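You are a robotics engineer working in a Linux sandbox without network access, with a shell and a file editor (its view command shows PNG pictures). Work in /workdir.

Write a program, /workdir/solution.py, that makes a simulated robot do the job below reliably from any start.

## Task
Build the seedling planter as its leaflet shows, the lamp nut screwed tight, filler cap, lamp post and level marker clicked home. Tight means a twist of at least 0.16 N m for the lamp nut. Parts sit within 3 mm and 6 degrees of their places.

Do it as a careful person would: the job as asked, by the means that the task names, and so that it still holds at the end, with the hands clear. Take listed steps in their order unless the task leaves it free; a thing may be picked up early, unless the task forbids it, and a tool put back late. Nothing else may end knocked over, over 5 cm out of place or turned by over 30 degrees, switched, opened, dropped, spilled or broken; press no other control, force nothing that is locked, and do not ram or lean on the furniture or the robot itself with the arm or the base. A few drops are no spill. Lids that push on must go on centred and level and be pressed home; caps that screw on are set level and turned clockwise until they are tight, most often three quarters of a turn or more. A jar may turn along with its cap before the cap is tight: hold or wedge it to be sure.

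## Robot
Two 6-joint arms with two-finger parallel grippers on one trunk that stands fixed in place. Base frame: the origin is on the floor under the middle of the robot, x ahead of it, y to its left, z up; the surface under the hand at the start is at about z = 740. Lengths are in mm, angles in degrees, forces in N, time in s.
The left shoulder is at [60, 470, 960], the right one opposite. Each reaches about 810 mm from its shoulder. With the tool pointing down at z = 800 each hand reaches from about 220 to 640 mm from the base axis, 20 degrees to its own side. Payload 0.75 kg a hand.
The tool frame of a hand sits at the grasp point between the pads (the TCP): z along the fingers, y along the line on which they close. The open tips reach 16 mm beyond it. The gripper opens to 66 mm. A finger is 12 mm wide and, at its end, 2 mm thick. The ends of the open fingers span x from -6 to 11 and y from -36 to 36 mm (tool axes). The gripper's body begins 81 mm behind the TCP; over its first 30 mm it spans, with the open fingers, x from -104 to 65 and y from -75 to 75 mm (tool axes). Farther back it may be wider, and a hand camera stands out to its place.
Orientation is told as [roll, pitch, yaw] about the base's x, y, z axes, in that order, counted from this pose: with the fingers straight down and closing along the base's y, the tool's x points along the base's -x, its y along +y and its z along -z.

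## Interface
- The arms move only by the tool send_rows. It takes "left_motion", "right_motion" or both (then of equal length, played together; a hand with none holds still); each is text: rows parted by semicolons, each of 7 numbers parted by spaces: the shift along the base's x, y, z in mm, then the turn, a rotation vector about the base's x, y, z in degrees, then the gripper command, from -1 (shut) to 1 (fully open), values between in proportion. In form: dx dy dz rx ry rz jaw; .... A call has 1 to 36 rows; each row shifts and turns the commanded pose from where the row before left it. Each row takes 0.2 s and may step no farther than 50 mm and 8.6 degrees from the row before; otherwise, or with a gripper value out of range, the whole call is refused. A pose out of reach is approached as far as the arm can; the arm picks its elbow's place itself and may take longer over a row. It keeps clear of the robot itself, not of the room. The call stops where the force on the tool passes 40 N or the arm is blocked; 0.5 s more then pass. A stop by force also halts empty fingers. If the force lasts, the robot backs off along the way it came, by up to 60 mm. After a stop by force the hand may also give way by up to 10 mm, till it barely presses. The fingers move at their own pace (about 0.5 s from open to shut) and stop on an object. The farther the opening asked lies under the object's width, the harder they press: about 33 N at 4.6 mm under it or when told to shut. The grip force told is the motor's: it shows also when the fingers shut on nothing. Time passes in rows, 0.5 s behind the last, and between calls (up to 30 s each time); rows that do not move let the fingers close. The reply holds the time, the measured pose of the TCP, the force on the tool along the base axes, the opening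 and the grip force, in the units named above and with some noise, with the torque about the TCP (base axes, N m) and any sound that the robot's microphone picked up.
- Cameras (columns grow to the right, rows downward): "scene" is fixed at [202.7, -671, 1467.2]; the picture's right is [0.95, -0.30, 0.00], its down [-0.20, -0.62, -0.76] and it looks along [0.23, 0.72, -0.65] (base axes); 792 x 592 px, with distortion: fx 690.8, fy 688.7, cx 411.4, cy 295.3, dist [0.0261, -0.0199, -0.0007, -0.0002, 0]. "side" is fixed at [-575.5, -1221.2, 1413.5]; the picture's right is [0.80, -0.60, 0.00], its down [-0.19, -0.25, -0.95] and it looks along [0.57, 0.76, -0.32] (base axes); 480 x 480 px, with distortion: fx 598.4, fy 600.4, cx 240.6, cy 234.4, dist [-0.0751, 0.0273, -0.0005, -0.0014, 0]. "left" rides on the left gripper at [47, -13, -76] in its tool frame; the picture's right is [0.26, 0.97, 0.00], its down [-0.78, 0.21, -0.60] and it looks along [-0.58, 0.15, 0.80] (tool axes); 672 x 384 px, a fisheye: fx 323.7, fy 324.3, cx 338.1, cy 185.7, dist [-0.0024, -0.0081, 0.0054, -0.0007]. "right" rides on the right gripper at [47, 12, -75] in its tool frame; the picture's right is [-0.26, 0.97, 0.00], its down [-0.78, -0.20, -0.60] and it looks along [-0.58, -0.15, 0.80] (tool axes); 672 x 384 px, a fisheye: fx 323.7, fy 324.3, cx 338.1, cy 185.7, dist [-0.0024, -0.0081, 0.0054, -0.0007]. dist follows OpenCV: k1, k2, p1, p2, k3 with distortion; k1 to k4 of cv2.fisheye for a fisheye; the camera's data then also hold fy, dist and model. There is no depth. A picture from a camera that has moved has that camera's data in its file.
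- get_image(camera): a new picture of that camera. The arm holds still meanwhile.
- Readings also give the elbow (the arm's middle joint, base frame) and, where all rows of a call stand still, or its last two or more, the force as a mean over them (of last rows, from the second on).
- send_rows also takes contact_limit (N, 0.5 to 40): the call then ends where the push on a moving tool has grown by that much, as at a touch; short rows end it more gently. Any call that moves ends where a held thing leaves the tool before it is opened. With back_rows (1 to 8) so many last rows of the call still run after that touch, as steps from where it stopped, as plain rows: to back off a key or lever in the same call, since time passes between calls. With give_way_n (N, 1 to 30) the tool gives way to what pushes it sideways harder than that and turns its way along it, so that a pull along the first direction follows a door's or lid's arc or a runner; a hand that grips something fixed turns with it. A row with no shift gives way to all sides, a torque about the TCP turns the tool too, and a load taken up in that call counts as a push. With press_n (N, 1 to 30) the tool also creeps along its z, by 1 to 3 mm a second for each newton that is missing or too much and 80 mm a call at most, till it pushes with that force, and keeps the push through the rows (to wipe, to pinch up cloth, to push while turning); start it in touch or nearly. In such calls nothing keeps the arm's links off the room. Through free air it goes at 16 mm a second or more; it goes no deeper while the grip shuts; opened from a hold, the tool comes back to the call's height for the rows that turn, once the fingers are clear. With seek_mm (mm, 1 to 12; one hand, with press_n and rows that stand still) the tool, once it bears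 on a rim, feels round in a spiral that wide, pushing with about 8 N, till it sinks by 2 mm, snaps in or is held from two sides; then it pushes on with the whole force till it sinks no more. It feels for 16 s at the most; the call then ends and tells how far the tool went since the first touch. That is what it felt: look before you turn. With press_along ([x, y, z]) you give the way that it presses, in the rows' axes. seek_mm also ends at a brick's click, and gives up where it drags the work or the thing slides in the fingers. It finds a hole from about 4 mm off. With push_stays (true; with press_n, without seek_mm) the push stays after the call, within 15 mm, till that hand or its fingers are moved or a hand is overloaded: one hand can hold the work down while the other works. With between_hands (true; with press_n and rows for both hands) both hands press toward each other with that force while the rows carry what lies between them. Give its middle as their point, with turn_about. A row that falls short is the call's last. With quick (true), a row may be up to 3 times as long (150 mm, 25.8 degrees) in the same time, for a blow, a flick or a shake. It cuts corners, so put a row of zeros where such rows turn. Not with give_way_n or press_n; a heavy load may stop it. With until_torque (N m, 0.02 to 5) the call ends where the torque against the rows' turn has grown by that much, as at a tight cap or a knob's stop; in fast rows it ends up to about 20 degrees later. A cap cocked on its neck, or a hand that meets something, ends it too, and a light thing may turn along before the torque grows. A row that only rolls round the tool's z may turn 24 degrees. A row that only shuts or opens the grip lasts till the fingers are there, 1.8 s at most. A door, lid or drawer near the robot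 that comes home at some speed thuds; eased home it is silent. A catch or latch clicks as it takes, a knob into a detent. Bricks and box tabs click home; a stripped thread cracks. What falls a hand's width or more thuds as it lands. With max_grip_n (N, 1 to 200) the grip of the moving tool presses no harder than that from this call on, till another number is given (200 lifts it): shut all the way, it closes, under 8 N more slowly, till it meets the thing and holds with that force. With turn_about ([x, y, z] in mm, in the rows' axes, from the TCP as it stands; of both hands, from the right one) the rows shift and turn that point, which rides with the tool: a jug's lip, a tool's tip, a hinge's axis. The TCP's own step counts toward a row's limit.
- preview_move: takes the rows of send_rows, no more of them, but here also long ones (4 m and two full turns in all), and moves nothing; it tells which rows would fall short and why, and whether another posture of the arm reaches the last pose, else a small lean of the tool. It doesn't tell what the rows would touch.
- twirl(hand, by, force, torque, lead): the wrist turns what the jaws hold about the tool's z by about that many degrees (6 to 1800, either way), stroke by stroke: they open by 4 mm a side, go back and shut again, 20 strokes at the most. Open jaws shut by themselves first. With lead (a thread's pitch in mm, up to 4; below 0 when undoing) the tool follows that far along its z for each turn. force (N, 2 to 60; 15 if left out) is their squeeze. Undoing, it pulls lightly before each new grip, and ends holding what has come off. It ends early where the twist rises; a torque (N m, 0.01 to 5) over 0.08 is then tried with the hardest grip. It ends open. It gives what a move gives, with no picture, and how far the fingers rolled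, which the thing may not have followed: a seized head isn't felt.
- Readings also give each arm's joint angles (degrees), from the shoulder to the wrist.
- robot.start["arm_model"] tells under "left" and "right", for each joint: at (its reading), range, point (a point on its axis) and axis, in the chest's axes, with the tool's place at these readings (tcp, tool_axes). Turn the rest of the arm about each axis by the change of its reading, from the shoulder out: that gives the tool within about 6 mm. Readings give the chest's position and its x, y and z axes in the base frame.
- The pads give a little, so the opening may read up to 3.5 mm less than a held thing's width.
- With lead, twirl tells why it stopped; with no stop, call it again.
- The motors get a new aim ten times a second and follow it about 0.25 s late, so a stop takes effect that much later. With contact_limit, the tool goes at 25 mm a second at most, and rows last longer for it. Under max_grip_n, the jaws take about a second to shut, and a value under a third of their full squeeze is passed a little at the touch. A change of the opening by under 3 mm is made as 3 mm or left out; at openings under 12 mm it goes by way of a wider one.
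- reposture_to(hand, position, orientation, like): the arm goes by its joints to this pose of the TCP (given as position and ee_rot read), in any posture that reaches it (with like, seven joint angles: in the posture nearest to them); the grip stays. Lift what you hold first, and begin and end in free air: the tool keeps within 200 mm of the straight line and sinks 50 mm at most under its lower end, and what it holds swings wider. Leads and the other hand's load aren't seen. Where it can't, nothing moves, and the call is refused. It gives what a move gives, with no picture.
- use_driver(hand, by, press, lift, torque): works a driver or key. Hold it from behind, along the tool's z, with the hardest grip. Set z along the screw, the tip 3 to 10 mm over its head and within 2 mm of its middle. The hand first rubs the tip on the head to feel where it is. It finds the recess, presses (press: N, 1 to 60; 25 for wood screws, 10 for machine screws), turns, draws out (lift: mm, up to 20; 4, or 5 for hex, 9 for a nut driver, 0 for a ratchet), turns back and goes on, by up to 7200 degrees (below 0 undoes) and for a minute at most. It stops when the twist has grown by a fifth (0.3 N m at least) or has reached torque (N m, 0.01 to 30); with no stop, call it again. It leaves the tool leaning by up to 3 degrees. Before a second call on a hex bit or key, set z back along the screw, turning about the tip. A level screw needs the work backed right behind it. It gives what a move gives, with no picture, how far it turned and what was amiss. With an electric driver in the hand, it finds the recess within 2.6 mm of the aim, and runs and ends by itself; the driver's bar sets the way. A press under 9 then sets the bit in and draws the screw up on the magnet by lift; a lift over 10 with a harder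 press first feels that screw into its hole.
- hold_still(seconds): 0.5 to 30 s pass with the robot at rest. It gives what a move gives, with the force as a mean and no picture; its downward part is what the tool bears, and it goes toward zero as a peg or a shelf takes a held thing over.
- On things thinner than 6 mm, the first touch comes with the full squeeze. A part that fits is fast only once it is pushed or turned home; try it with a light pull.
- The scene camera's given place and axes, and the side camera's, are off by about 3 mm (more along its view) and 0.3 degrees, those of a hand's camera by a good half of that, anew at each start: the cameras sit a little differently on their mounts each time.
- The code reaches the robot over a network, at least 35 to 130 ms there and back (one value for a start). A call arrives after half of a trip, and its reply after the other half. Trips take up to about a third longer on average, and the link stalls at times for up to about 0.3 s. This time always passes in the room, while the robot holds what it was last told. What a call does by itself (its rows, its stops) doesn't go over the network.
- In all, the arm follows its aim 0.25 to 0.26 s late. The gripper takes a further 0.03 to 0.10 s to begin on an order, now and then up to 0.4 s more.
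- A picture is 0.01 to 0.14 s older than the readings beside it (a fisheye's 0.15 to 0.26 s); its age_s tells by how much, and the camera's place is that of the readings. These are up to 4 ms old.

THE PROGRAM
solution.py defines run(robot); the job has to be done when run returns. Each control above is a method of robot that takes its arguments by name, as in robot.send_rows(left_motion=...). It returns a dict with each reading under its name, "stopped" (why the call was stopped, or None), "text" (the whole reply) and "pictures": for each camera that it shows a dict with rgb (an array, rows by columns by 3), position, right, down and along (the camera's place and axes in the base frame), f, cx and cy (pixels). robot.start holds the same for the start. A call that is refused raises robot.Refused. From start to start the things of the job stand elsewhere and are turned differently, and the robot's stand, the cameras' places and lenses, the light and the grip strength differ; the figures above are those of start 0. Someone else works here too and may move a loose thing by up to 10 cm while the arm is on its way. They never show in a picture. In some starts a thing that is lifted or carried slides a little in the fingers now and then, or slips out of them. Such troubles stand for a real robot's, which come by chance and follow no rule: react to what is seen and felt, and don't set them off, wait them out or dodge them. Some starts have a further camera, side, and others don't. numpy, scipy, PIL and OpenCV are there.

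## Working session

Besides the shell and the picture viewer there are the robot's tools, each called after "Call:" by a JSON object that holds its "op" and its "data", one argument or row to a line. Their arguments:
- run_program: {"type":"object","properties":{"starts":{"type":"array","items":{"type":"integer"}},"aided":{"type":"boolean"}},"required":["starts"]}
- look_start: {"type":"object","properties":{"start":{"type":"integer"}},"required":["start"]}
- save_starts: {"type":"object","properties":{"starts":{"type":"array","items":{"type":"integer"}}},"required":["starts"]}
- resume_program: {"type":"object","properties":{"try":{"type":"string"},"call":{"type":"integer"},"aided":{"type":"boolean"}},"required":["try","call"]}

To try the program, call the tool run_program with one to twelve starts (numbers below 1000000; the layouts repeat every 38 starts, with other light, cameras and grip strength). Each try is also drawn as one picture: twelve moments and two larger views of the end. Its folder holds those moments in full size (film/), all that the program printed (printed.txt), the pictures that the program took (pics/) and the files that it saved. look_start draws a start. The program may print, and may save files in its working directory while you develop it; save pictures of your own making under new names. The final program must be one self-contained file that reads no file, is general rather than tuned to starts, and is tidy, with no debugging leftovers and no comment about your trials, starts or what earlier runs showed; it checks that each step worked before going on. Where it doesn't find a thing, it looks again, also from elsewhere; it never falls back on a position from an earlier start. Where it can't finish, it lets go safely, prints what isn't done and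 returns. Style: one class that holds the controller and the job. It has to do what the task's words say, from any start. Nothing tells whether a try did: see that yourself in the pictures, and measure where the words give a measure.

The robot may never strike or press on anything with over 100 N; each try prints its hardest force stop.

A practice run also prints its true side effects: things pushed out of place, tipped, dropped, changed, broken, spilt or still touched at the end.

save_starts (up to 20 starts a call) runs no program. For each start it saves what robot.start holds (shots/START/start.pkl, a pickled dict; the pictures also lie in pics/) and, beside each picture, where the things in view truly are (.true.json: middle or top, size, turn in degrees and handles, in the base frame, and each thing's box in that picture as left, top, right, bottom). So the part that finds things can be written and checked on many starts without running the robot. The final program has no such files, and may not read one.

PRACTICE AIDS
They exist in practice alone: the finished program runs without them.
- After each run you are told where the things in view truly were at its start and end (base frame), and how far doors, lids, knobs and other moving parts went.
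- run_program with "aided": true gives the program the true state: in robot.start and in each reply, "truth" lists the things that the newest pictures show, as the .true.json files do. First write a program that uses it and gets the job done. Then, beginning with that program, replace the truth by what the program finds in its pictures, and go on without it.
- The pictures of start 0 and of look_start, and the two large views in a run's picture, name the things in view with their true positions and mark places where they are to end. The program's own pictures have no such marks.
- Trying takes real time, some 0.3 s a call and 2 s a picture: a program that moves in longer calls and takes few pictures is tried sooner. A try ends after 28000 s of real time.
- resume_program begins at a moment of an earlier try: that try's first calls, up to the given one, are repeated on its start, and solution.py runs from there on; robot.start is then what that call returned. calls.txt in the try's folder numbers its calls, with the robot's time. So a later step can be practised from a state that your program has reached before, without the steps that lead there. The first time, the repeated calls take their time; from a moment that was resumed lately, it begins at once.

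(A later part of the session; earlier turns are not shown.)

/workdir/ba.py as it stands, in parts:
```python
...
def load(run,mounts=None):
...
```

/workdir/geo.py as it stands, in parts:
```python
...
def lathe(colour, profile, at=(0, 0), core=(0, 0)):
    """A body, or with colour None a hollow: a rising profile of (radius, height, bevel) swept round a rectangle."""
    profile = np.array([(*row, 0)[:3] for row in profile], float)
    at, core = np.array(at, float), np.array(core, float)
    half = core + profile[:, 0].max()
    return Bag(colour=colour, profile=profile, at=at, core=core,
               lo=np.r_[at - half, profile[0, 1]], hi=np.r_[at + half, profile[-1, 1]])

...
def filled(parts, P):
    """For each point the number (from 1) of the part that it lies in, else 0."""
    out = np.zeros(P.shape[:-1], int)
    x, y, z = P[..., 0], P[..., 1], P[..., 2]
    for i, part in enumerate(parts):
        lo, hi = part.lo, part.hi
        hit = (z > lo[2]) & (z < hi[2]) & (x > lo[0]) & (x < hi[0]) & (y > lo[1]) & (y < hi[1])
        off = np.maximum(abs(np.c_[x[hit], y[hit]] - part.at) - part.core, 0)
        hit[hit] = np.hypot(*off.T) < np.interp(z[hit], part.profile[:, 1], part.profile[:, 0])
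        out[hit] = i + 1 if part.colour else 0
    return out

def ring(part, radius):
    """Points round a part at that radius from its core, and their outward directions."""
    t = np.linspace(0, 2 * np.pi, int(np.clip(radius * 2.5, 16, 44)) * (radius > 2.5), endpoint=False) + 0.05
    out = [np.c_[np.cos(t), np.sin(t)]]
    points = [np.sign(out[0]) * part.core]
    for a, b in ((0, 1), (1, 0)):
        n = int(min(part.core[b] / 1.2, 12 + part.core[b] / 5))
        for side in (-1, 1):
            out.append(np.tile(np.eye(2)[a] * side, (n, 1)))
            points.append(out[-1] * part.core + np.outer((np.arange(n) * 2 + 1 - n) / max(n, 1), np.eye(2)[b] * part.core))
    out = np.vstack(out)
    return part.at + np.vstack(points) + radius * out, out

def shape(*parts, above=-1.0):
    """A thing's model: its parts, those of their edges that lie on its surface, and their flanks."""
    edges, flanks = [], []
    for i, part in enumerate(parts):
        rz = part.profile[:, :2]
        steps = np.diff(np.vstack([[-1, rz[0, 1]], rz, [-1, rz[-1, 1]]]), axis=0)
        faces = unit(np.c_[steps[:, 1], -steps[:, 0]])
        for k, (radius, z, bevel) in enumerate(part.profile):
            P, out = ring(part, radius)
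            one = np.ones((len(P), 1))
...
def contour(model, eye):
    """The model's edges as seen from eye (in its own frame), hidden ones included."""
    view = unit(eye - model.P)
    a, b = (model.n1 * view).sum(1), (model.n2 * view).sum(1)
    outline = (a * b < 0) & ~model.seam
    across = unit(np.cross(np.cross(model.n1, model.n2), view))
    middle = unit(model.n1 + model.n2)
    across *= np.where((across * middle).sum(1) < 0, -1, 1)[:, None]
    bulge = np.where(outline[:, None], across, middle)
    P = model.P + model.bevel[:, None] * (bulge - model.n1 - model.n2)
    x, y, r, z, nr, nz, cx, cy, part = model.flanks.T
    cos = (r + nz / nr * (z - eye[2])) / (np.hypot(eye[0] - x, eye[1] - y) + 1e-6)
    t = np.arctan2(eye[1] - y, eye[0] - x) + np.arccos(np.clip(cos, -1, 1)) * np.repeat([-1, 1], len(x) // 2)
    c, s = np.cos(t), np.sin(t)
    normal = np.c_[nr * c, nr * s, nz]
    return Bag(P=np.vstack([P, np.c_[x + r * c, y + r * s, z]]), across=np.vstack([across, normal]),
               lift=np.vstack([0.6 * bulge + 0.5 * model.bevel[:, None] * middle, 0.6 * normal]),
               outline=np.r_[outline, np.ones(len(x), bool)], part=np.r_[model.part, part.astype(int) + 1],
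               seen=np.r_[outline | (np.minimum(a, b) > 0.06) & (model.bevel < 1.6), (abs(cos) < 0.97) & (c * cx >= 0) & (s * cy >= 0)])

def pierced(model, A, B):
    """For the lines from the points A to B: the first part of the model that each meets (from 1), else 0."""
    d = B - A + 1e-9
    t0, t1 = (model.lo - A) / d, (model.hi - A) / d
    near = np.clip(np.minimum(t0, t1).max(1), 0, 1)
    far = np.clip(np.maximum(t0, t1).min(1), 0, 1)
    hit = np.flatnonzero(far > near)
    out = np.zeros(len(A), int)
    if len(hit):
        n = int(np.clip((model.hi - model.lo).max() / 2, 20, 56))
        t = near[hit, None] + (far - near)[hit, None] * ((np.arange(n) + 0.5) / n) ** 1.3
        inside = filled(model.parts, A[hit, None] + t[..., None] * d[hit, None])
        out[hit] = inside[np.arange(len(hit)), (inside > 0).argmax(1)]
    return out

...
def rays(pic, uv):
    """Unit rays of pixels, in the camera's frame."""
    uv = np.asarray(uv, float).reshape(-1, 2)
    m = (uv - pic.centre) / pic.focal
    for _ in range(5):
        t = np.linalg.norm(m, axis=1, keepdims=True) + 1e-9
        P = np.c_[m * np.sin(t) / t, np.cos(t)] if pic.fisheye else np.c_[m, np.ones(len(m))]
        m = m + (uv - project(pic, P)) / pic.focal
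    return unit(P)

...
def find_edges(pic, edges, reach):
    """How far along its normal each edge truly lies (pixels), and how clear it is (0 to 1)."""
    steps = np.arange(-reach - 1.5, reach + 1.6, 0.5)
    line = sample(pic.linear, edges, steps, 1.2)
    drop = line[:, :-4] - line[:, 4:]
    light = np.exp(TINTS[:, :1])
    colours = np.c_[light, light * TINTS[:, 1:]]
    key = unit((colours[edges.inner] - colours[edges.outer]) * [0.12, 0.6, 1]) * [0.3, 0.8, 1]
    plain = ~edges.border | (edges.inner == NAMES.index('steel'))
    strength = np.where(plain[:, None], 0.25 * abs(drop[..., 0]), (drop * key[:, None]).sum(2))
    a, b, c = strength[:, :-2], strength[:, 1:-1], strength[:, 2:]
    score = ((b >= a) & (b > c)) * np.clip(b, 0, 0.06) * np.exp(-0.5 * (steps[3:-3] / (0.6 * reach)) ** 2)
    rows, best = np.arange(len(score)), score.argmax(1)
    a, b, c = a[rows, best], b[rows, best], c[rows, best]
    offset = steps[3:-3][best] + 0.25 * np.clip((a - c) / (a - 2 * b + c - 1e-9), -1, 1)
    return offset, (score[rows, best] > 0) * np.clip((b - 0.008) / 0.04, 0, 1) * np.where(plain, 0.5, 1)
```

View /workdir/v/a.png

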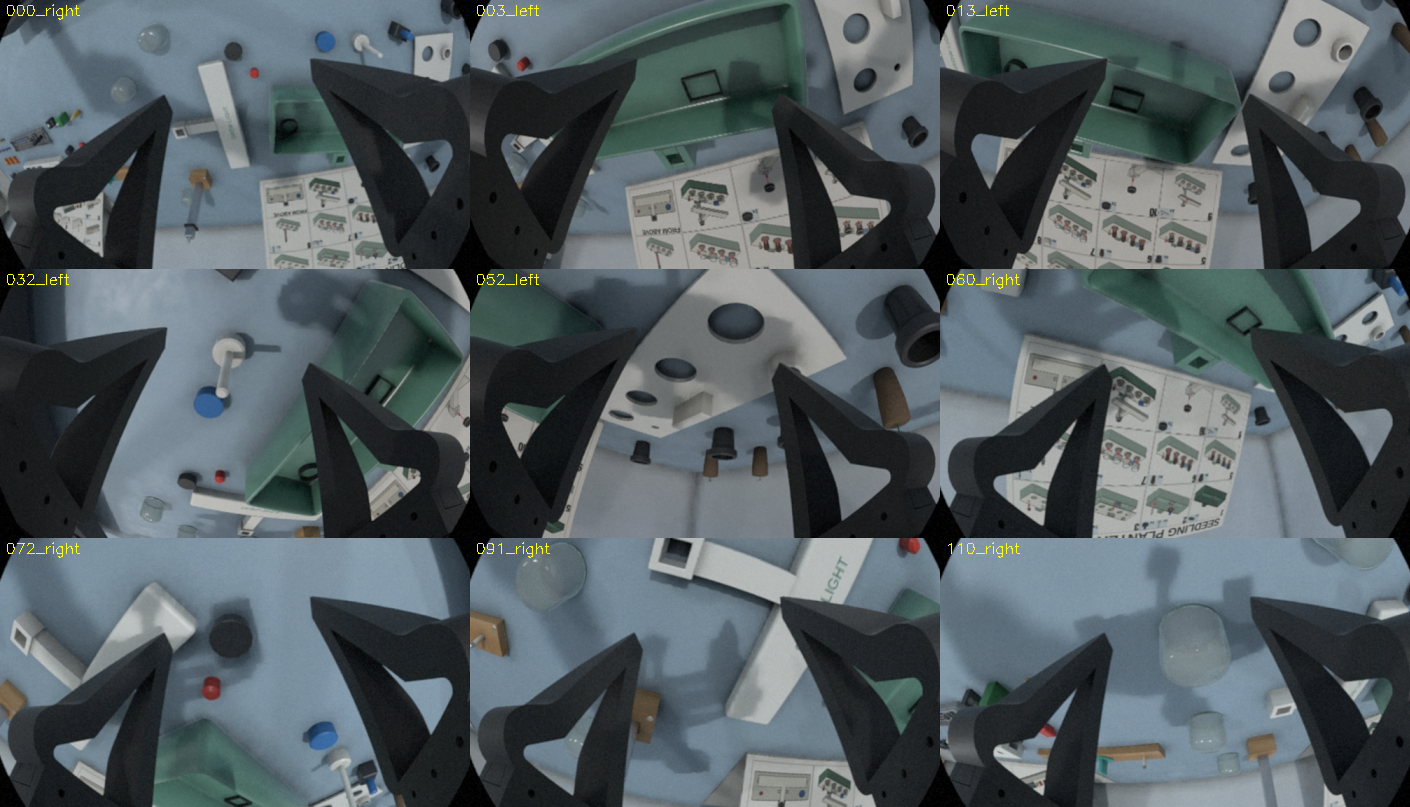

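```bash
mkdir -p /workdir/src && cd /workdir && df -h . | tail -1 && cat > src/1_geo.py <<'EOF'
"""Builds the seedling planter with two soft arms and their hand cameras.

Models of the parts are fitted to the edges in the hand cameras' pictures. One Kalman filter holds the
parts' poses and the errors of the arms' readings. The arms are driven in joint space, ahead of their
friction. Lengths are in mm; angles are in radians, but yaw and tilt are in degrees.
"""
import math
from types import SimpleNamespace as Bag

import cv2
import numpy as np
from scipy.linalg import block_diag
from scipy.spatial.transform import Rotation

TABLE = 740.0
DEGREE = math.pi / 180
UP = np.array([0.0, 0.0, 1.0])
QUADRANTS = np.array([(-1, -1), (-1, 1), (1, -1), (1, 1)])


# ---------------------------------------------------------------- poses

def skew(v):
    return np.array([[0, -v[2], v[1]], [v[2], 0, -v[0]], [-v[1], v[0], 0]])


def turn(v):
    """Rotation matrix of a rotation vector."""
    return cv2.Rodrigues(np.array(v, float))[0]


def frame(p=(0, 0, 0), R=None):
    T = np.eye(4)
    T[:3, 3] = p
    if R is not None:
        T[:3, :3] = R
    return T


def upright(x, y, z=TABLE, yaw=0.0):
    return frame((x, y, z), turn((0, 0, yaw * DEGREE)))


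def nudge(v):
    """The pose of a shift and a rotation vector."""
    return frame(v[:3], turn(v[3:]))


def inverse(T):
    return frame(-T[:3, :3].T @ T[:3, 3], T[:3, :3].T)


def difference(A, B):
    """The nudge that leads from pose A to pose B, in A's axes."""
    T = inverse(A) @ B
    return np.r_[T[:3, 3], Rotation.from_matrix(T[:3, :3]).as_rotvec()]


def adjoint(T):
    """Carries a small nudge from T's frame to its parent's."""
    A = np.zeros((6, 6))
    A[:3, :3] = A[3:, 3:] = T[:3, :3]
    A[:3, 3:] = skew(T[:3, 3]) @ T[:3, :3]
    return A


def apply(T, P):
    return np.asarray(P, float) @ T[:3, :3].T + T[:3, 3]


def norm(v):
    return np.linalg.norm(v, axis=-1)


def unit(v):
    return v / (norm(v)[..., None] + 1e-12)


def yaw_of(T):
    return math.atan2(T[1, 0], T[0, 0]) / DEGREE


def lean_of(T):
    """The angle between a pose's z and its parent's, in degrees."""
    return math.acos(np.clip(T[2, 2], -1, 1)) / DEGREE


def wrap(angle, period=360.0):
    return (angle + period / 2) % period - period / 2


def pointing(yaw, tilt):
    """The tool's orientation, its fingers swung from straight down toward yaw by tilt."""
    return frame(R=turn((0, 0, yaw * DEGREE)) @ turn((0, (180 - tilt) * DEGREE, 0)))


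# ---------------------------------------------------------------- shapes

# Per colour: log brightness, log red/blue and log greenness, each against the table top; then their spreads.
COLOURS = ['table', 'white', 'black', 'brown', 'blue', 'red', 'green', 'clear', 'wood', 'steel']
TINTS = np.array([(-0.1, 0, 0), (0.25, 0.24, -0.015), (-1.15, 0.08, -0.01), (-0.8, 0.6, -0.01), (-0.4, -0.85, 0.07),
                  (-0.4, 1.25, -0.45), (-0.3, -0.03, 0.19), (-0.05, 0.11, 0.012), (-0.2, 0.9, 0.05),
                  (-0.15, 0.08, -0.01)])
SPREADS = np.array([(0.3, 0.032, 0.018), (0.3, 0.05, 0.022), (0.35, 0.09, 0.05), (0.35, 0.15, 0.045), (0.35, 0.3, 0.08),
                    (0.4, 0.35, 0.2), (0.4, 0.08, 0.07), (0.25, 0.035, 0.02), (0.35, 0.2, 0.06), (0.3, 0.04, 0.02)])
TO_TINT = np.array([(1 / 3, 1 / 3, 1 / 3), (1, 0, -1), (-0.5, 1, -0.5)], np.float32)


def lathe(colour, profile, at=(0, 0), core=(0, 0)):
    """A body, or with colour None a hollow: a rising profile of (radius, height, bevel) swept round a rectangle."""
    profile = np.array([(*row, 0)[:3] for row in profile], float)
    at, core = np.array(at, float), np.array(core, float)
    half = core + profile[:, 0].max()
    return Bag(colour=colour, profile=profile, at=at, core=core,
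               lo=np.r_[at - half, profile[0, 1]], hi=np.r_[at + half, profile[-1, 1]])


def rod(colour, radius, z, at=(0, 0), bevel=0.0):
    return lathe(colour, [(radius, z[0]), (radius, z[1], bevel)], at)


def block(colour, half, z, at=(0, 0), bevel=0.0):
    corner = max(bevel, 0.2)
    return lathe(colour, [(corner, z[0], bevel), (corner, z[1], bevel)], at, np.subtract(half, corner))


def filled(parts, P):
    """For each point the number (from 1) of the part that it lies in, else 0."""
    out = np.zeros(P.shape[:-1], int)
    x, y, z = P[..., 0], P[..., 1], P[..., 2]
    for i, part in enumerate(parts):
        lo, hi = part.lo, part.hi
        hit = (z > lo[2]) & (z < hi[2]) & (x > lo[0]) & (x < hi[0]) & (y > lo[1]) & (y < hi[1])
        off = np.maximum(abs(np.c_[x[hit], y[hit]] - part.at) - part.core, 0)
        hit[hit] = np.hypot(*off.T) < np.interp(z[hit], part.profile[:, 1], part.profile[:, 0])
        out[hit] = i + 1 if part.colour else 0
    return out


def distance(parts, P):
    """About how far each point lies outside the parts; hollows are open upward."""
    out = np.full(len(P), np.inf)
    for part in parts:
        off = abs(P[:, :2] - part.at) - part.core
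        side = np.hypot(*np.maximum(off, 0).T) + np.minimum(off.max(1), 0) - part.profile[:, 0].max()
        below = part.lo[2] - P[:, 2]
        if part.colour:
            end = np.maximum(below, P[:, 2] - part.hi[2])
            out = np.minimum(out, np.hypot(np.maximum(side, 0), np.maximum(end, 0)) + np.clip(side, end, None).clip(None, 0))
        else:
            out = np.maximum(out, -np.maximum(side, below))
    return out


def ring(part, radius):
    """Points round a part at that radius from its core, and their outward directions."""
    t = np.linspace(0, 2 * np.pi, int(np.clip(radius * 2.5, 16, 44)) * (radius > 2.5), endpoint=False) + 0.05
    out = [np.c_[np.cos(t), np.sin(t)]]
    points = [np.sign(out[0]) * part.core]
    for a, b in ((0, 1), (1, 0)):
        n = int(min(part.core[b] / 1.2, 12 + part.core[b] / 5))
        along = np.outer((np.arange(n) * 2 + 1 - n) / max(n, 1), np.eye(2)[b] * part.core)
        for side in (-1, 1):
            out.append(np.tile(np.eye(2)[a] * side, (n, 1)))
            points.append(out[-1] * part.core + along)
    out = np.vstack(out)
    return part.at + np.vstack(points) + radius * out, out


def shape(*parts):
    """A thing's model: its parts, those of their edges that lie on its surface, and their flanks."""
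    edges, flanks = [], []
    for i, part in enumerate(parts):
        rz = part.profile[:, :2]
        steps = np.diff(np.vstack([[-1, rz[0, 1]], rz, [-1, rz[-1, 1]]]), axis=0)
        faces = unit(np.c_[steps[:, 1], -steps[:, 0]])
        for k, (radius, z, bevel) in enumerate(part.profile):
            P, out = ring(part, radius)
            one = np.ones((len(P), 1))
            if faces[k] @ faces[k + 1] < 0.75:
                edges.append(np.c_[P, z * one, out * faces[k, 0], one * faces[k, 1],
                                   out * faces[k + 1, 0], one * faces[k + 1, 1], bevel * one])
            if k and part.colour and steps[k, 1] > 4:
                free = rz[k - 1, 1] + part.profile[k - 1, 2], z - bevel
                n = int(min((free[1] - free[0]) / 2.2, 30)) + 1
                for height in np.linspace(*free, 2 * n + 1)[1::2]:
                    for corner in np.unique(QUADRANTS * np.sign(part.core), axis=0):
                        flanks.append([*(part.at + corner * part.core), np.interp(height, rz[:, 1], rz[:, 0]), height,
                                       *faces[k], *corner, i])
    E = np.vstack(edges)
    around = QUADRANTS[:, :1] * E[:, None, 3:6] + QUADRANTS[:, 1:] * E[:, None, 6:9]
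    inside = filled(parts, E[:, None, :3] + 0.3 * around)
    colours = np.array([0] + [COLOURS.index(p.colour or 'table') for p in parts])
    count = (inside > 0).sum(1)
    seam = (count == 3) & np.array([len(set(c)) > 2 for c in colours[inside]])
    keep = (count == 1) | seam
    E, inside, seam = E[keep], inside[keep], seam[keep]
    signs = np.where(seam[:, None], QUADRANTS[inside.argmin(1)], -QUADRANTS[inside.argmax(1)])
    lo, hi = np.min([p.lo for p in parts], 0), np.max([p.hi for p in parts], 0)
    return Bag(parts=parts, colours=colours, lo=lo, hi=hi, middle=(lo + hi) / 2, size=norm(hi - lo) / 2,
               P=E[:, :3], n1=E[:, 3:6] * signs[:, :1], n2=E[:, 6:9] * signs[:, 1:], bevel=E[:, 9] * ~seam, seam=seam,
               part=inside.max(1), flanks=np.tile(flanks, (2, 1)))


def contour(model, eye):
    """The model's edges as seen from eye (in its own frame), hidden ones included."""
    view = unit(eye - model.P)
    a, b = (model.n1 * view).sum(1), (model.n2 * view).sum(1)
    outline = (a * b < 0) & ~model.seam
    across = unit(np.cross(np.cross(model.n1, model.n2), view))
    middle = unit(model.n1 + model.n2)
    across *= np.where((across * middle).sum(1) < 0, -1, 1)[:, None]
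    bulge = np.where(outline[:, None], across, middle)
    P = model.P + model.bevel[:, None] * (bulge - model.n1 - model.n2)
    x, y, r, z, nr, nz, cx, cy, part = model.flanks.T
    cos = (r + nz / nr * (z - eye[2])) / (np.hypot(eye[0] - x, eye[1] - y) + 1e-6)
    t = np.arctan2(eye[1] - y, eye[0] - x) + np.arccos(np.clip(cos, -1, 1)) * np.repeat([-1, 1], len(x) // 2)
    c, s = np.cos(t), np.sin(t)
    normal = np.c_[nr * c, nr * s, nz]
    crease = (np.minimum(a, b) > 0.06) & (model.bevel < 1.6)
    return Bag(P=np.vstack([P, np.c_[x + r * c, y + r * s, z]]), across=np.vstack([across, normal]),
               lift=np.vstack([0.6 * bulge + 0.5 * model.bevel[:, None] * middle, 0.6 * normal]),
               outline=np.r_[outline, np.ones(len(x), bool)], part=np.r_[model.part, part.astype(int) + 1],
               seen=np.r_[outline | crease, (abs(cos) < 0.97) & (c * cx >= 0) & (s * cy >= 0)])


def pierced(model, A, B):
    """For the lines from the points A to B: the first part of the model that each meets (from 1), else 0."""
    d = B - A + 1e-9
    t0, t1 = (model.lo - A) / d, (model.hi - A) / d
    near = np.clip(np.minimum(t0, t1).max(1), 0, 1)
    far = np.clip(np.maximum(t0, t1).min(1), 0, 1)
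    hit = np.flatnonzero(far > near)
    out = np.zeros(len(A), int)
    if len(hit):
        n = int(np.clip(model.size, 20, 56))
        t = near[hit, None] + (far - near)[hit, None] * ((np.arange(n) + 0.5) / n) ** 1.3
        inside = filled(model.parts, A[hit, None] + t[..., None] * d[hit, None])
        out[hit] = inside[np.arange(len(hit)), (inside > 0).argmax(1)]
    return out


EOF
cat > src/2_eye.py <<'EOF'
# ---------------------------------------------------------------- pictures

MOUNT = frame((47.23, -12.4, -75.65), Rotation.from_matrix(
    [[0.256, -0.7758, -0.5767], [0.9667, 0.2054, 0.1527], [0, -0.5966, 0.8025]]).as_matrix())
MOUNTS = {'left': MOUNT, 'right': np.diag([1, -1, 1, 1.0]) @ MOUNT @ np.diag([-1, 1, 1, 1.0])}
# A finger in the tool's frame, y counted outward from its pad: two convex hulls, and three sharp edges.
FINGER_HULLS = [np.array([(-1.2, 0, 16), (9, 0, 16.3), (-1.2, 2.4, 16), (8.5, 2.4, 16), (-28, 7.5, -60), (22, 6, -47),
                          (21.5, 26, -45), (-28, 26, -60), (22, 6, -66), (22, 26, -66)]),
                np.array([(x, y, z) for y in (4.5, 25.5)
                          for x, z in ((22, -43), (29, -46), (32, -51), (31, -57), (24, -61), (22, -72), (0, -66))])]
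FINGER_EDGES = [((-2.39, 0.32, 12.6), (-20.83, 5.38, -39), 30), ((9.28, 3.83, 12.5), (16.47, 18.31, -22.5), 24),
                ((7.8, 0.13, 16.23), (1.2, 0, 15.97), 8)]


def project(pic, P):
    """Pixels of points given in the fisheye camera's frame."""
    k = pic.dist
    r = np.hypot(P[..., 0], P[..., 1]) + 1e-9
    t = np.minimum(np.arctan2(r, P[..., 2]), 1.6)
    t2 = t * t
    bent = t * (1 + t2 * (k[0] + t2 * (k[1] + t2 * (k[2] + t2 * k[3]))))
    return P[..., :2] * (bent / r)[..., None] * pic.focal + pic.centre


def rays(pic, uv):
    """Unit rays of pixels, in the camera's frame."""
    m = (uv - pic.centre) / pic.focal
    for _ in range(3):
        t = norm(m)[:, None] + 1e-9
        P = np.c_[m * np.sin(t) / t, np.cos(t)]
        m = m + (uv - project(pic, P)) / pic.focal
    return P


def pixels(pic, uv):
    """Rows and columns of the nearest pixels."""
    height, width = pic.free.shape
    return (uv[..., 1] + 0.5).astype(int).clip(0, height - 1), (uv[..., 0] + 0.5).astype(int).clip(0, width - 1)


def picture(data, mount, gap):
    """A hand camera's reply, with the pixels that neither the fingers nor the lens's rim hide."""
    rgb = np.asarray(data['rgb']) + np.float32(3)
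    pic = Bag(rgb=rgb, focal=np.array([data['f'], data['fy']]), centre=np.array([data['cx'], data['cy']]),
              dist=np.array(data['dist']))
    rows, columns = np.indices(rgb.shape[:2])
    mask = (np.hypot(columns - pic.centre[0], rows - pic.centre[1]) > 345).astype(np.uint8)
    mask[[0, -1]] = mask[:, [0, -1]] = 1
    t = np.linspace(0, 1, 7)[:, None, None, None]
    for side in (1, -1):
        for hull in FINGER_HULLS:
            P = apply(inverse(mount), (hull + [0, gap / 2, 0]) * [1, side, 1])
            lines = project(pic, P[:, None] + t * (P - P[:, None])).round().astype(np.int32)
            for a, b, c in itertools.combinations(range(len(P)), 3):
                cv2.fillPoly(mask, [np.vstack([lines[:, a, b], lines[:, b, c], lines[:, c, a]])], 1)
    pic.free = cv2.dilate(mask, np.ones((7, 7), np.uint8)) == 0
    return pic


def table_colour(pic):
    """The commonest bluish colour where it is lit, or None if there is little of it."""
    rgb = cv2.GaussianBlur(pic.rgb, (0, 0), 1.5)[pic.free][::3]
    light, red, green = (np.log(rgb) @ TO_TINT.T).T
    near = (red < -0.1) & (red > -0.55) & (abs(green - 0.03) < 0.06)
    if near.sum() < 8000:
        return None
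    counts, bins = np.histogram(red[near], 45, (-0.55, -0.1))
    near &= abs(red - bins[np.convolve(counts, np.ones(5), 'same').argmax()] - 0.005) < 0.04
    return np.median(rgb[near & (light > np.median(light[near]))], 0)


def develop(pic, table):
    """Adds the picture's colours, balanced on the table top, and each pixel's chance of being each colour."""
    rgb = pic.rgb / np.float32(table)
    pic.linear = cv2.GaussianBlur(rgb, (0, 0), 0.7) @ TO_TINT.T
    tint = cv2.split(np.log(cv2.GaussianBlur(rgb, (0, 0), 1.1)) @ TO_TINT.T)
    odds = np.zeros((len(COLOURS), *pic.free.shape), np.float32)
    for i in range(len(COLOURS) - 1):
        miss = sum(((layer - float(m)) / float(s)) ** 2 for layer, m, s in zip(tint, TINTS[i], SPREADS[i]))
        odds[i] = 1 / float(SPREADS[i].prod()) / np.square(np.square(1 + miss / 10) * (1 + miss / 10))
    pic.chance = odds / (odds.sum(0) + 0.5)


def visible_edges(pic, model, pose, others=()):
    """The seen edges of a model at pose (camera's frame) and the colours on both sides; others are (model, pose)."""
    eye = inverse(pose)[:3, 3]
    c = contour(model, eye)
    uv = project(pic, apply(pose, c.P))
    i = np.flatnonzero(c.seen & pic.free[pixels(pic, uv)])
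    start = c.P + c.lift
    i = i[pierced(model, start[i], eye) == 0]
    end = start + 300 * unit(c.P - eye)
    behind = np.zeros(len(start), int)
    for other, place in others:
        there = inverse(place) @ pose
        i = i[pierced(other, apply(there, start[i]), apply(there, eye)) == 0]
        hit = other.colours[pierced(other, apply(there, start[i]), apply(there, end[i]))]
        behind[i] = np.where(hit > 0, hit, behind[i])
    hit = model.colours[pierced(model, start[i], end[i])]
    inner, outer = model.colours[c.part[i]], np.where(hit > 0, hit, behind[i])
    return placed(pic, pose, Bag(P=c.P[i], across=c.across[i], inner=inner, outer=outer, outline=c.outline[i],
                                 border=c.outline[i] & (inner != outer)))


def placed(pic, pose, edges):
    """Gives edges their pixels and normals at pose, and how far each moves along its normal with a nudge of the pose."""
    P, across = apply(pose, edges.P), edges.across @ pose[:3, :3].T
    edges.uv = project(pic, P)
    slope = (project(pic, P[:, None] + 0.01 * np.eye(3)) - edges.uv[:, None]) / 0.01
    along = np.einsum('nij,ni->nj', slope, np.cross(across, P))
    normal = unit(np.c_[-along[:, 1], along[:, 0]])
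    edges.normal = normal * np.sign(np.einsum('nij,ni,nj->n', slope, across, normal))[:, None]
    moves = np.einsum('nij,nj->ni', slope, edges.normal) @ pose[:3, :3]
    edges.moves = np.c_[moves, np.cross(edges.P, moves)]
    return edges


def find_edges(pic, edges, reach):
    """How far along its normal each edge truly lies (pixels), and how clear it is (0 to 1)."""
    steps = np.arange(-reach - 1.5, reach + 1.6, 0.5)
    side = np.c_[-edges.normal[:, 1], edges.normal[:, 0]][:, None]
    spots = edges.uv[:, None] + steps[:, None] * edges.normal[:, None]
    line = sum(cv2.remap(pic.linear, (spots + k * side).astype(np.float32), None, cv2.INTER_LINEAR,
                         borderMode=cv2.BORDER_REPLICATE) for k in (-1.2, 0, 1.2)) / 3
    drop = line[:, :-4] - line[:, 4:]
    light = np.exp(TINTS[:, :1])
    colours = np.c_[light, light * TINTS[:, 1:]]
    key = unit((colours[edges.inner] - colours[edges.outer]) * [0.12, 0.6, 1]) * [0.3, 0.8, 1]
    plain = ~edges.border | (edges.inner == COLOURS.index('steel'))
    strength = np.where(plain[:, None], 0.25 * abs(drop[..., 0]), (drop * key[:, None]).sum(2))
    a, b, c = strength[:, :-2], strength[:, 1:-1], strength[:, 2:]
    score = ((b >= a) & (b > c)) * np.clip(b, 0, 0.06) * np.exp(-0.5 * (steps[3:-3] / (0.6 * reach)) ** 2)
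    rows, best = np.arange(len(score)), score.argmax(1)
    a, b, c = a[rows, best], b[rows, best], c[rows, best]
    offset = steps[3:-3][best] + 0.25 * np.clip((a - c) / (a - 2 * b + c - 1e-9), -1, 1)
    return offset, (score[rows, best] > 0) * np.clip((b - 0.008) / 0.04, 0, 1) * np.where(plain, 0.5, 1)


def contrast(pic, edges, shifts, depth):
    """For each shift (pixels): how well the borders part their own colour from the rest, from -1 to 1."""
    i = np.flatnonzero(edges.border & (edges.inner != COLOURS.index('steel')))
    i = i[::len(i) // 90 + 1]
    inside, outside = (pixels(pic, edges.uv[i] + shifts[:, None] + k * depth * edges.normal[i]) for k in (-1, 1))
    step = pic.chance[(edges.inner[i], *inside)] - pic.chance[(edges.inner[i], *outside)]
    return (step * pic.free[inside] * pic.free[outside]).sum(1) / max(len(i), 1)


def fit(pic, model, pose, spread, others=()):
    """Fits a model to the picture from pose (camera's frame), whose nudge has the covariance spread.

    Gives the pose found, what the picture alone tells about a nudge of it, and how well it fits; None if out of view.
    """
    edges = visible_edges(pic, model, pose, others)
    if edges.border.sum() < 10:
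        return None
    doubt = 3 * np.sqrt(((edges.moves @ spread) * edges.moves).sum(1).max())
    move = np.zeros(6)
    if doubt > 4:
        steps = np.linspace(-1, 1, 2 * int(min(doubt, 18)) + 1) * min(doubt, 70)
        shifts = np.stack(np.meshgrid(steps, steps), -1).reshape(-1, 2)
        score = contrast(pic, edges, shifts, 1 + steps[1] - steps[0]) - 0.15 * (norm(shifts) / doubt) ** 2
        weighted = edges.moves.T * 5 / len(edges.P)
        move = spread @ np.linalg.solve(np.eye(6) + weighted @ edges.moves @ spread,
                                        weighted @ edges.normal @ shifts[score.argmax()])
    first = min(doubt, 4 + 40 * model.size / norm(apply(pose, model.middle)), 14)
    for k, reach in enumerate([r for r in (14, 10, 7, 5) if r <= first] + [4, 3, 2, 2]):
        found = pose @ nudge(move)
        if doubt > 4 and (k == 0 or reach == 3):
            edges = visible_edges(pic, model, found, others)
            if edges.border.sum() < 10:
                return None
        offset, clear = find_edges(pic, placed(pic, found, edges), reach)
        weight = clear / (1 + (3 * offset / reach) ** 2) ** 2 / max(0.5, reach / 3) ** 2
        # The last column lets the whole outline swell, as blur and errors of the model make it seem to.
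        swell = edges.outline * (0.25 + 0.1 * norm(edges.moves[:, :3]))
        moves = np.c_[edges.moves, swell]
        sums = (moves.T * weight) @ np.c_[moves, offset]
        sums = sums[:6] - np.outer(sums[:6, 6], sums[6]) / (sums[6, 6] + 1)
        weights, pull = sums[:, :6], sums[:, 7]
        move = spread @ np.linalg.solve(np.eye(6) + weights @ spread, pull + weights @ move)
    close = abs(offset) < 0.8 + 0.25 * norm(edges.moves[:, :3])
    return Bag(pose=found, weights=weights, pull=pull, edges=edges, count=edges.border.sum(),
               support=(close & (clear > 0.1))[edges.border].mean(), contrast=contrast(pic, edges, np.zeros((1, 2)), 2.5)[0])


def fit_mount(pic, mount, gap):
    """The camera's true pose on the tool, from the open fingers' edges in its picture."""
    P = np.vstack([np.linspace(a, b, n) for a, b, n in FINGER_EDGES])
    along = np.vstack([np.tile(np.subtract(b, a), (n, 1)) for a, b, n in FINGER_EDGES])
    P, along, out = (np.vstack([v, v * [1, -1, 1]]) for v in (P + [0, gap / 2, 0], along, P - [4, 2, 0]))
    across = np.cross(along, P - mount[:3, 3])
    black = np.full(len(P), COLOURS.index('black'))
    edges = Bag(P=P, across=unit(across * (across * out).sum(1)[:, None]), inner=black, outer=0 * black, border=black > 0)
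    prior = np.diag(np.array([1.5, 1.5, 1.8, 0.002, 0.002, 0.002]) ** -2.0)
    move = np.zeros(6)
    for reach in (16, 14, 10, 6, 4, 3, 2, 2):
        found = mount @ nudge(move)
        offset, clear = find_edges(pic, placed(pic, inverse(found), edges), reach)
        moves = -edges.moves @ adjoint(found)
        weighted = moves.T * clear / (1 + (2 * offset / reach) ** 2) ** 2 / max(0.7, reach / 4) ** 2
        move = move + np.linalg.solve(weighted @ moves + prior, weighted @ offset - prior @ move)
    return mount @ nudge(move)


def guesses(pic, camera, model, rests, unknown):
    """Poses on the table, the likeliest first, at which the model would cover pixels of its colours among unknown."""
    own = pic.chance[np.unique(model.colours)[1:]].sum(0) * unknown
    rows, columns = np.nonzero(cv2.blur(own, (3, 3))[::2, ::2] > 0.55)
    sight = rays(pic, 2.0 * np.c_[columns, rows]) @ camera[:3, :3].T
    sight = sight[sight[:, 2] < -0.3]
    cell = np.clip(model.size / 8, 2.5, 11)
    out = unit(model.n1 + model.n2)
    i = np.flatnonzero(~model.seam)[::len(model.P) // 70 + 1]
    probes = np.vstack([model.P[i] - (1.5 + model.bevel[i, None] / 2) * out[i], model.P[i] + (3 + cell) * out[i]])
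    found = []
    for rest in rests:
        middle = apply(rest, model.middle)
        spots = camera[:2, 3] + sight[:, :2] * ((middle[2] - camera[2, 3]) / sight[:, 2:])
        spots = np.unique((spots[within(spots, WORK_AREA)] / cell).round(), axis=0) * cell - middle[:2]
        P = apply(inverse(camera), np.c_[spots, np.zeros(len(spots))][:, None] + apply(rest, probes))
        at = pixels(pic, project(pic, P))
        value = np.where(pic.free[at], own[at], 0.3)
        score = value[:, :len(i)].mean(1) - 0.8 * value[:, len(i):].mean(1)
        found += [(score[k], frame((*spots[k], 0)) @ rest) for k in np.argsort(-score)[:60] if score[k] > 0.15]
    poses = []
    for _, pose in sorted(found, key=lambda entry: -entry[0]):
        gaps = [(norm(apply(pose, model.middle) - apply(p, model.middle)), np.trace(p[:3, :3].T @ pose[:3, :3]))
                for p in poses]
        if all(gap > 0.8 * model.size or trace < 1.5 for gap, trace in gaps):
            poses.append(pose)
    return poses[:8]


def within(P, area):
    return ((P[..., :2] > area[0]) & (P[..., :2] < area[1])).all(-1)


EOF
sed -i 's/^import math$/import itertools\nimport math/' src/1_geo.py
cat > src/3_models.py <<'EOF'
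# ---------------------------------------------------------------- the kit

WORK_AREA = np.array([(235, -490), (860, 650)])
HOLES = [(x, -22) for x in (-105, -35, 35, 105)]
STEM, NECK, FENCE, SOCKET = (105, 30), (-105, 30), (-45, 28.2), (0, 78.2)


def kind(parts, grips, fold=24, count=1):
    """A kind of part. It looks the same fold times in a turn; its grips are (pinch point, yaw or None, width)."""
    return Bag(model=shape(*parts), grips=grips, fold=fold, count=count)


POST = [block('steel', (7.95, 7.95), (5, 174.7)), block('black', (11.7, 11.7), (149.7, 155)), rod('steel', 2.7, (174, 188))]
HOLDER = [block('wood', (21.7, 21.7), (0, 30))]
KINDS = {
    'trough': kind([lathe('green', [(10.1, 0, 4.5), (10.7, 62, 2.4)], core=(134.1, 49.1)),
                    block('green', (17.7, 19.5), (0, 62), (0, 76.5)),
                    lathe(None, [(5.7, 5), (5.7, 62, 2.4)], core=(134.1, 49.1)), block(None, (8.3, 8.3), (20, 62), SOCKET),
                    block('black', (19.15, 15.1), (5, 12.5), FENCE), block(None, (17.95, 13.9), (5, 12.5), FENCE),
                    rod('black', 17.6, (5, 16), STEM), rod(None, 16.5, (5, 16), STEM)],
                   [((x, -57.3, 48), 0, 5) for x in (-70, -35, 0, 35, 70)], fold=1),
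    'deck': kind([block('white', (145, 59.2), (7, 10.5)), block('white', (26, 6), (8, 33.5), (0, 19.8), 1.5),
                  rod('white', 13.3, (9, 22.7), NECK), rod(None, 10.2, (7, 22.7), NECK), rod(None, 5.2, (7, 10.5), STEM),
                  *[rod(None, 17.4, (7, 10.5), at) for at in HOLES]], [((0, 19.8, 20), 0, 12)], fold=1),
    'head': kind([block('white', (11, 40), (0, 18.3), (0, -50)), block('white', (13.9, 13.9), (0, 22.3)),
                  block(None, (8.3, 8.3), (0, 22.3)), block('white', (124.8, 23), (0, 18.3), (0, -100), 3.8)],
                 [((0, -64, 9), 90, 22)], fold=1),
    'post': kind(HOLDER + POST, [((0, 0, 164), 0, 16), ((0, 0, 164), 90, 16)], fold=4),
    'pump': kind([block('black', (17, 13), (0, 24.6), bevel=1.5), rod('blue', 6.9, (24.6, 50), bevel=1)],
                 [((0, 0, 37), None, 14)], fold=2),
    'pot': kind([lathe('black', [(14, 0), (17.2, 32)]), rod('black', 20.1, (32, 41), bevel=0.3),
                 lathe(None, [(12, 3), (14.7, 41)])], [((0, 0, 37), None, 40)], count=4),
    'plug': kind([lathe('brown', [(11.5, 0), (14.6, 50)])], [((0, 0, 43), None, 29)], count=4),
    'dome': kind([lathe('clear', [(23.2, 0), (21.3, 40.5, 9)])], [((0, 0, 22), None, 45)], count=4),
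    'float': kind([rod('white', 15, (0, 18.5), bevel=1), rod('white', 4.1, (18.5, 85), bevel=1)], [((0, 0, 68), None, 8)]),
    'cap': kind([rod('blue', 16.2, (0, 15.7), bevel=1)], [((0, 0, 9.5), None, 32)]),
    'nut': kind([rod('black', 14.7, (0, 16.5), bevel=0.5)], [((0, 0, 10), None, 29)]),
    'marker': kind([rod('red', 7.5, (0, 14), bevel=1)], [((0, 0, 9), None, 15)]),
}


# ---------------------------------------------------------------- an arm

UPPER_ARM, FOREARM, WRIST = np.array([59.6, 0, 300]), 300.0, 199.8
FLANGE = np.array([[0, 0, 1], [0, 1, 0], [-1, 0, 0.0]])
LIMITS = np.array([(-160, -98, -64, -168, 12, -170), (160, 66, 82, 168, 120, 170)]) * DEGREE
COMPLIANCE = np.array([0.27, 0.43, 0.3, 2.0, 0.9, 1.0]) * DEGREE / 1000
FRICTION = np.array([0.1, 1.15, 0.5, 0.2, 0.3, 0.1]) * DEGREE


def forward(shoulder, q):
    """The tool's pose at the joint angles q, and a point on each joint's axis with its direction."""
    upper = turn((0, 0, q[0])) @ turn((0, q[1], 0))
    fore = upper @ turn((0, q[2], 0)) @ turn((q[3], 0, 0))
    hand = fore @ turn((0, q[4], 0)) @ turn((q[5], 0, 0))
    elbow = shoulder + upper @ UPPER_ARM
    wrist = elbow + FOREARM * fore[:, 0]
    return (frame(wrist + WRIST * hand[:, 0], hand @ FLANGE), np.array([shoulder, shoulder, elbow, wrist, wrist, wrist]),
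            np.array([UP, upper[:, 1], upper[:, 1], fore[:, 0], fore[:, 1], hand[:, 0]]))


def backward(shoulder, tool):
    """The joint angles of a tool's pose, elbow up; a stretched arm if it is out of reach."""
    x, y, z = tool[:3, 3] - WRIST * tool[:3, 2] - shoulder
    span, upper = math.hypot(x, y, z), math.hypot(*UPPER_ARM)
    bend = math.acos(max(-1, min(1, (span ** 2 - upper ** 2 - FOREARM ** 2) / (2 * upper * FOREARM))))
    rise = math.atan2(z, math.hypot(x, y)) + math.atan2(FOREARM * math.sin(bend), upper + FOREARM * math.cos(bend))
    crank, swing = math.atan2(UPPER_ARM[2], UPPER_ARM[0]), math.atan2(y, x)
    M = turn((0, rise - bend, 0)) @ turn((0, 0, -swing)) @ tool[:3, :3] @ FLANGE.T
    return np.array([swing, crank - rise, bend - crank, math.atan2(M[1, 0], -M[2, 0]),
                     math.acos(max(-1, min(1, M[0, 0]))), math.atan2(M[0, 1], M[0, 2])])


def torques(points, axes, at, force):
    """The joints' torques (N mm) from a force at a point of the tool."""
    return (axes * np.cross(at - points, force)).sum(1)


EOF
cat > build.sh <<'EOF'
#!/bin/sh
cd /workdir && cat src/[0-9]_*.py > planter.py
EOF
chmod +x build.sh && ./build.sh && cat > v/t1.py <<'EOF'
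import sys;sys.path.insert(0,'/workdir')
from planter import *
import pickle,time
np.set_printoptions(precision=2,suppress=True,linewidth=200)
X=np.load('v/mounts.npy');E=[];TC=[]
for i in range(38):
    d=pickle.load(open(f'shots/{i}/start.pkl','rb'))
    for k,h in enumerate(MOUNTS):
        t=time.time();p=picture(d['pictures'][h],MOUNTS[h],d[h+'_finger_gap']);t1=time.time();tc=table_colour(p);TC.append(tc);develop(p,tc);t2=time.time()
        m=fit_mount(p,MOUNTS[h],d[h+'_finger_gap']);E.append(difference(MOUNTS[h],m)-X[2*i+k])
        T=frame(d[h+'_position'],Rotation.from_euler('xyz',d[h+'_ee_rot'],degrees=True).as_matrix()@np.diag([-1,1,-1.]))
        S=np.array([60,470*(1-2*k),960.]);q=backward(S,T)
        if i<2: print(q/DEGREE,d[h+'_joint angles'],abs(forward(S,q)[0]-T).max(),t1-t,t2-t1,time.time()-t2)
E=np.array(E);E[:,3:]/=DEGREE;print(E.mean(0),E.std(0),abs(E).max(0));print(np.array(TC).min(0),np.array(TC).max(0))
log=pickle.load(open('runs/006_start1/log.pkl','rb'))
for l in log:
    if l['tag']=='pic' and l['h'] in MOUNTS:
        p=picture(l['pic'],MOUNTS[l['h']],66);print(l['h'][0],table_colour(p),end=' ')
EOF
python v/t1.py
```

```text
/dev/vda        252G  1.8G   80G   3% /
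[-40.36   6.41  -6.     0.06  90.29 -40.26] [40.3, 6.4, 0.0, 84.0, 0.0, 90.4, 40.2] 1.1102230246251565e-16 0.03071880340576172 0.0656886100769043 0.009906530380249023
[ 61.23  21.83 -27.92   0.01  96.9   61.23] [61.2, 21.9, 0.0, 62.0, 0.0, 96.9, 61.2] 2.2737367544323206e-13 0.013825178146362305 0.02600264549255371 0.011809110641479492
[-40.68   7.8   -9.9   -0.1   92.67 -40.58] [40.7, 7.9, 0.0, 80.0, 0.1, 92.7, 40.6] 2.842170943040401e-14 0.011923789978027344 0.03229928016662598 0.010678529739379883
[ 52.67  20.78 -25.47   0.03  95.47  52.67] [52.7, 20.7, 0.0, 64.6, 0.0, 95.4, 52.6] 5.684341886080802e-14 0.011973142623901367 0.030060768127441406 0.008409500122070312
[ 0.05  0.01  0.01  0.01 -0.03 -0.  ] [0.09 0.08 0.02 0.05 0.05 0.01] [0.28 0.27 0.04 0.22 0.15 0.04]
[ 76.99  94.08 105.58] [138.61 164.89 183.02]
l [ 89.19 104.04 115.42] l [ 98.79 115.18 127.92] l [ 90.66 105.63 117.1 ] l None l [ 85.32  99.79 110.85] l [106.35 123.25 137.35] l [116.2  132.24 145.7 ] l [ 98.18 114.53 128.25] l [102.71 120.04 134.11] l [111.81 128.64 142.57] l [ 98.23 115.35 129.61] l [104.69 120.   132.59] l [ 94.65 110.31 122.69] l [ 84.38  98.35 109.41] r [ 94.79 115.04 130.04] r [ 94.82 115.06 130.4 ] r [ 90.21 109.55 124.23] r [ 98.76 119.23 134.91] r [ 97.14 117.72 133.24] r [108.88 131.19 148.21] r [102.11 122.77 138.95] r [ 93.95 113.86 128.85] r [ 95.23 114.97 128.87] r [100.45 120.95 136.14] r [ 97.84 118.51 134.04] r [ 88.76 107.57 121.75] r [ 98.16 117.41 131.74] r [108.6  131.42 148.29] r [110.4  133.57 150.64] r [ 87.47 105.9  120.05] r [107.82 129.9  146.67] r [ 92.67 112.54 127.34] r [129.87 143.86 155.39] r [ 93.32 113.23 128.15] r [ 89.53 108.77 123.27] r [ 84.17 102.37 116.06] 
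```

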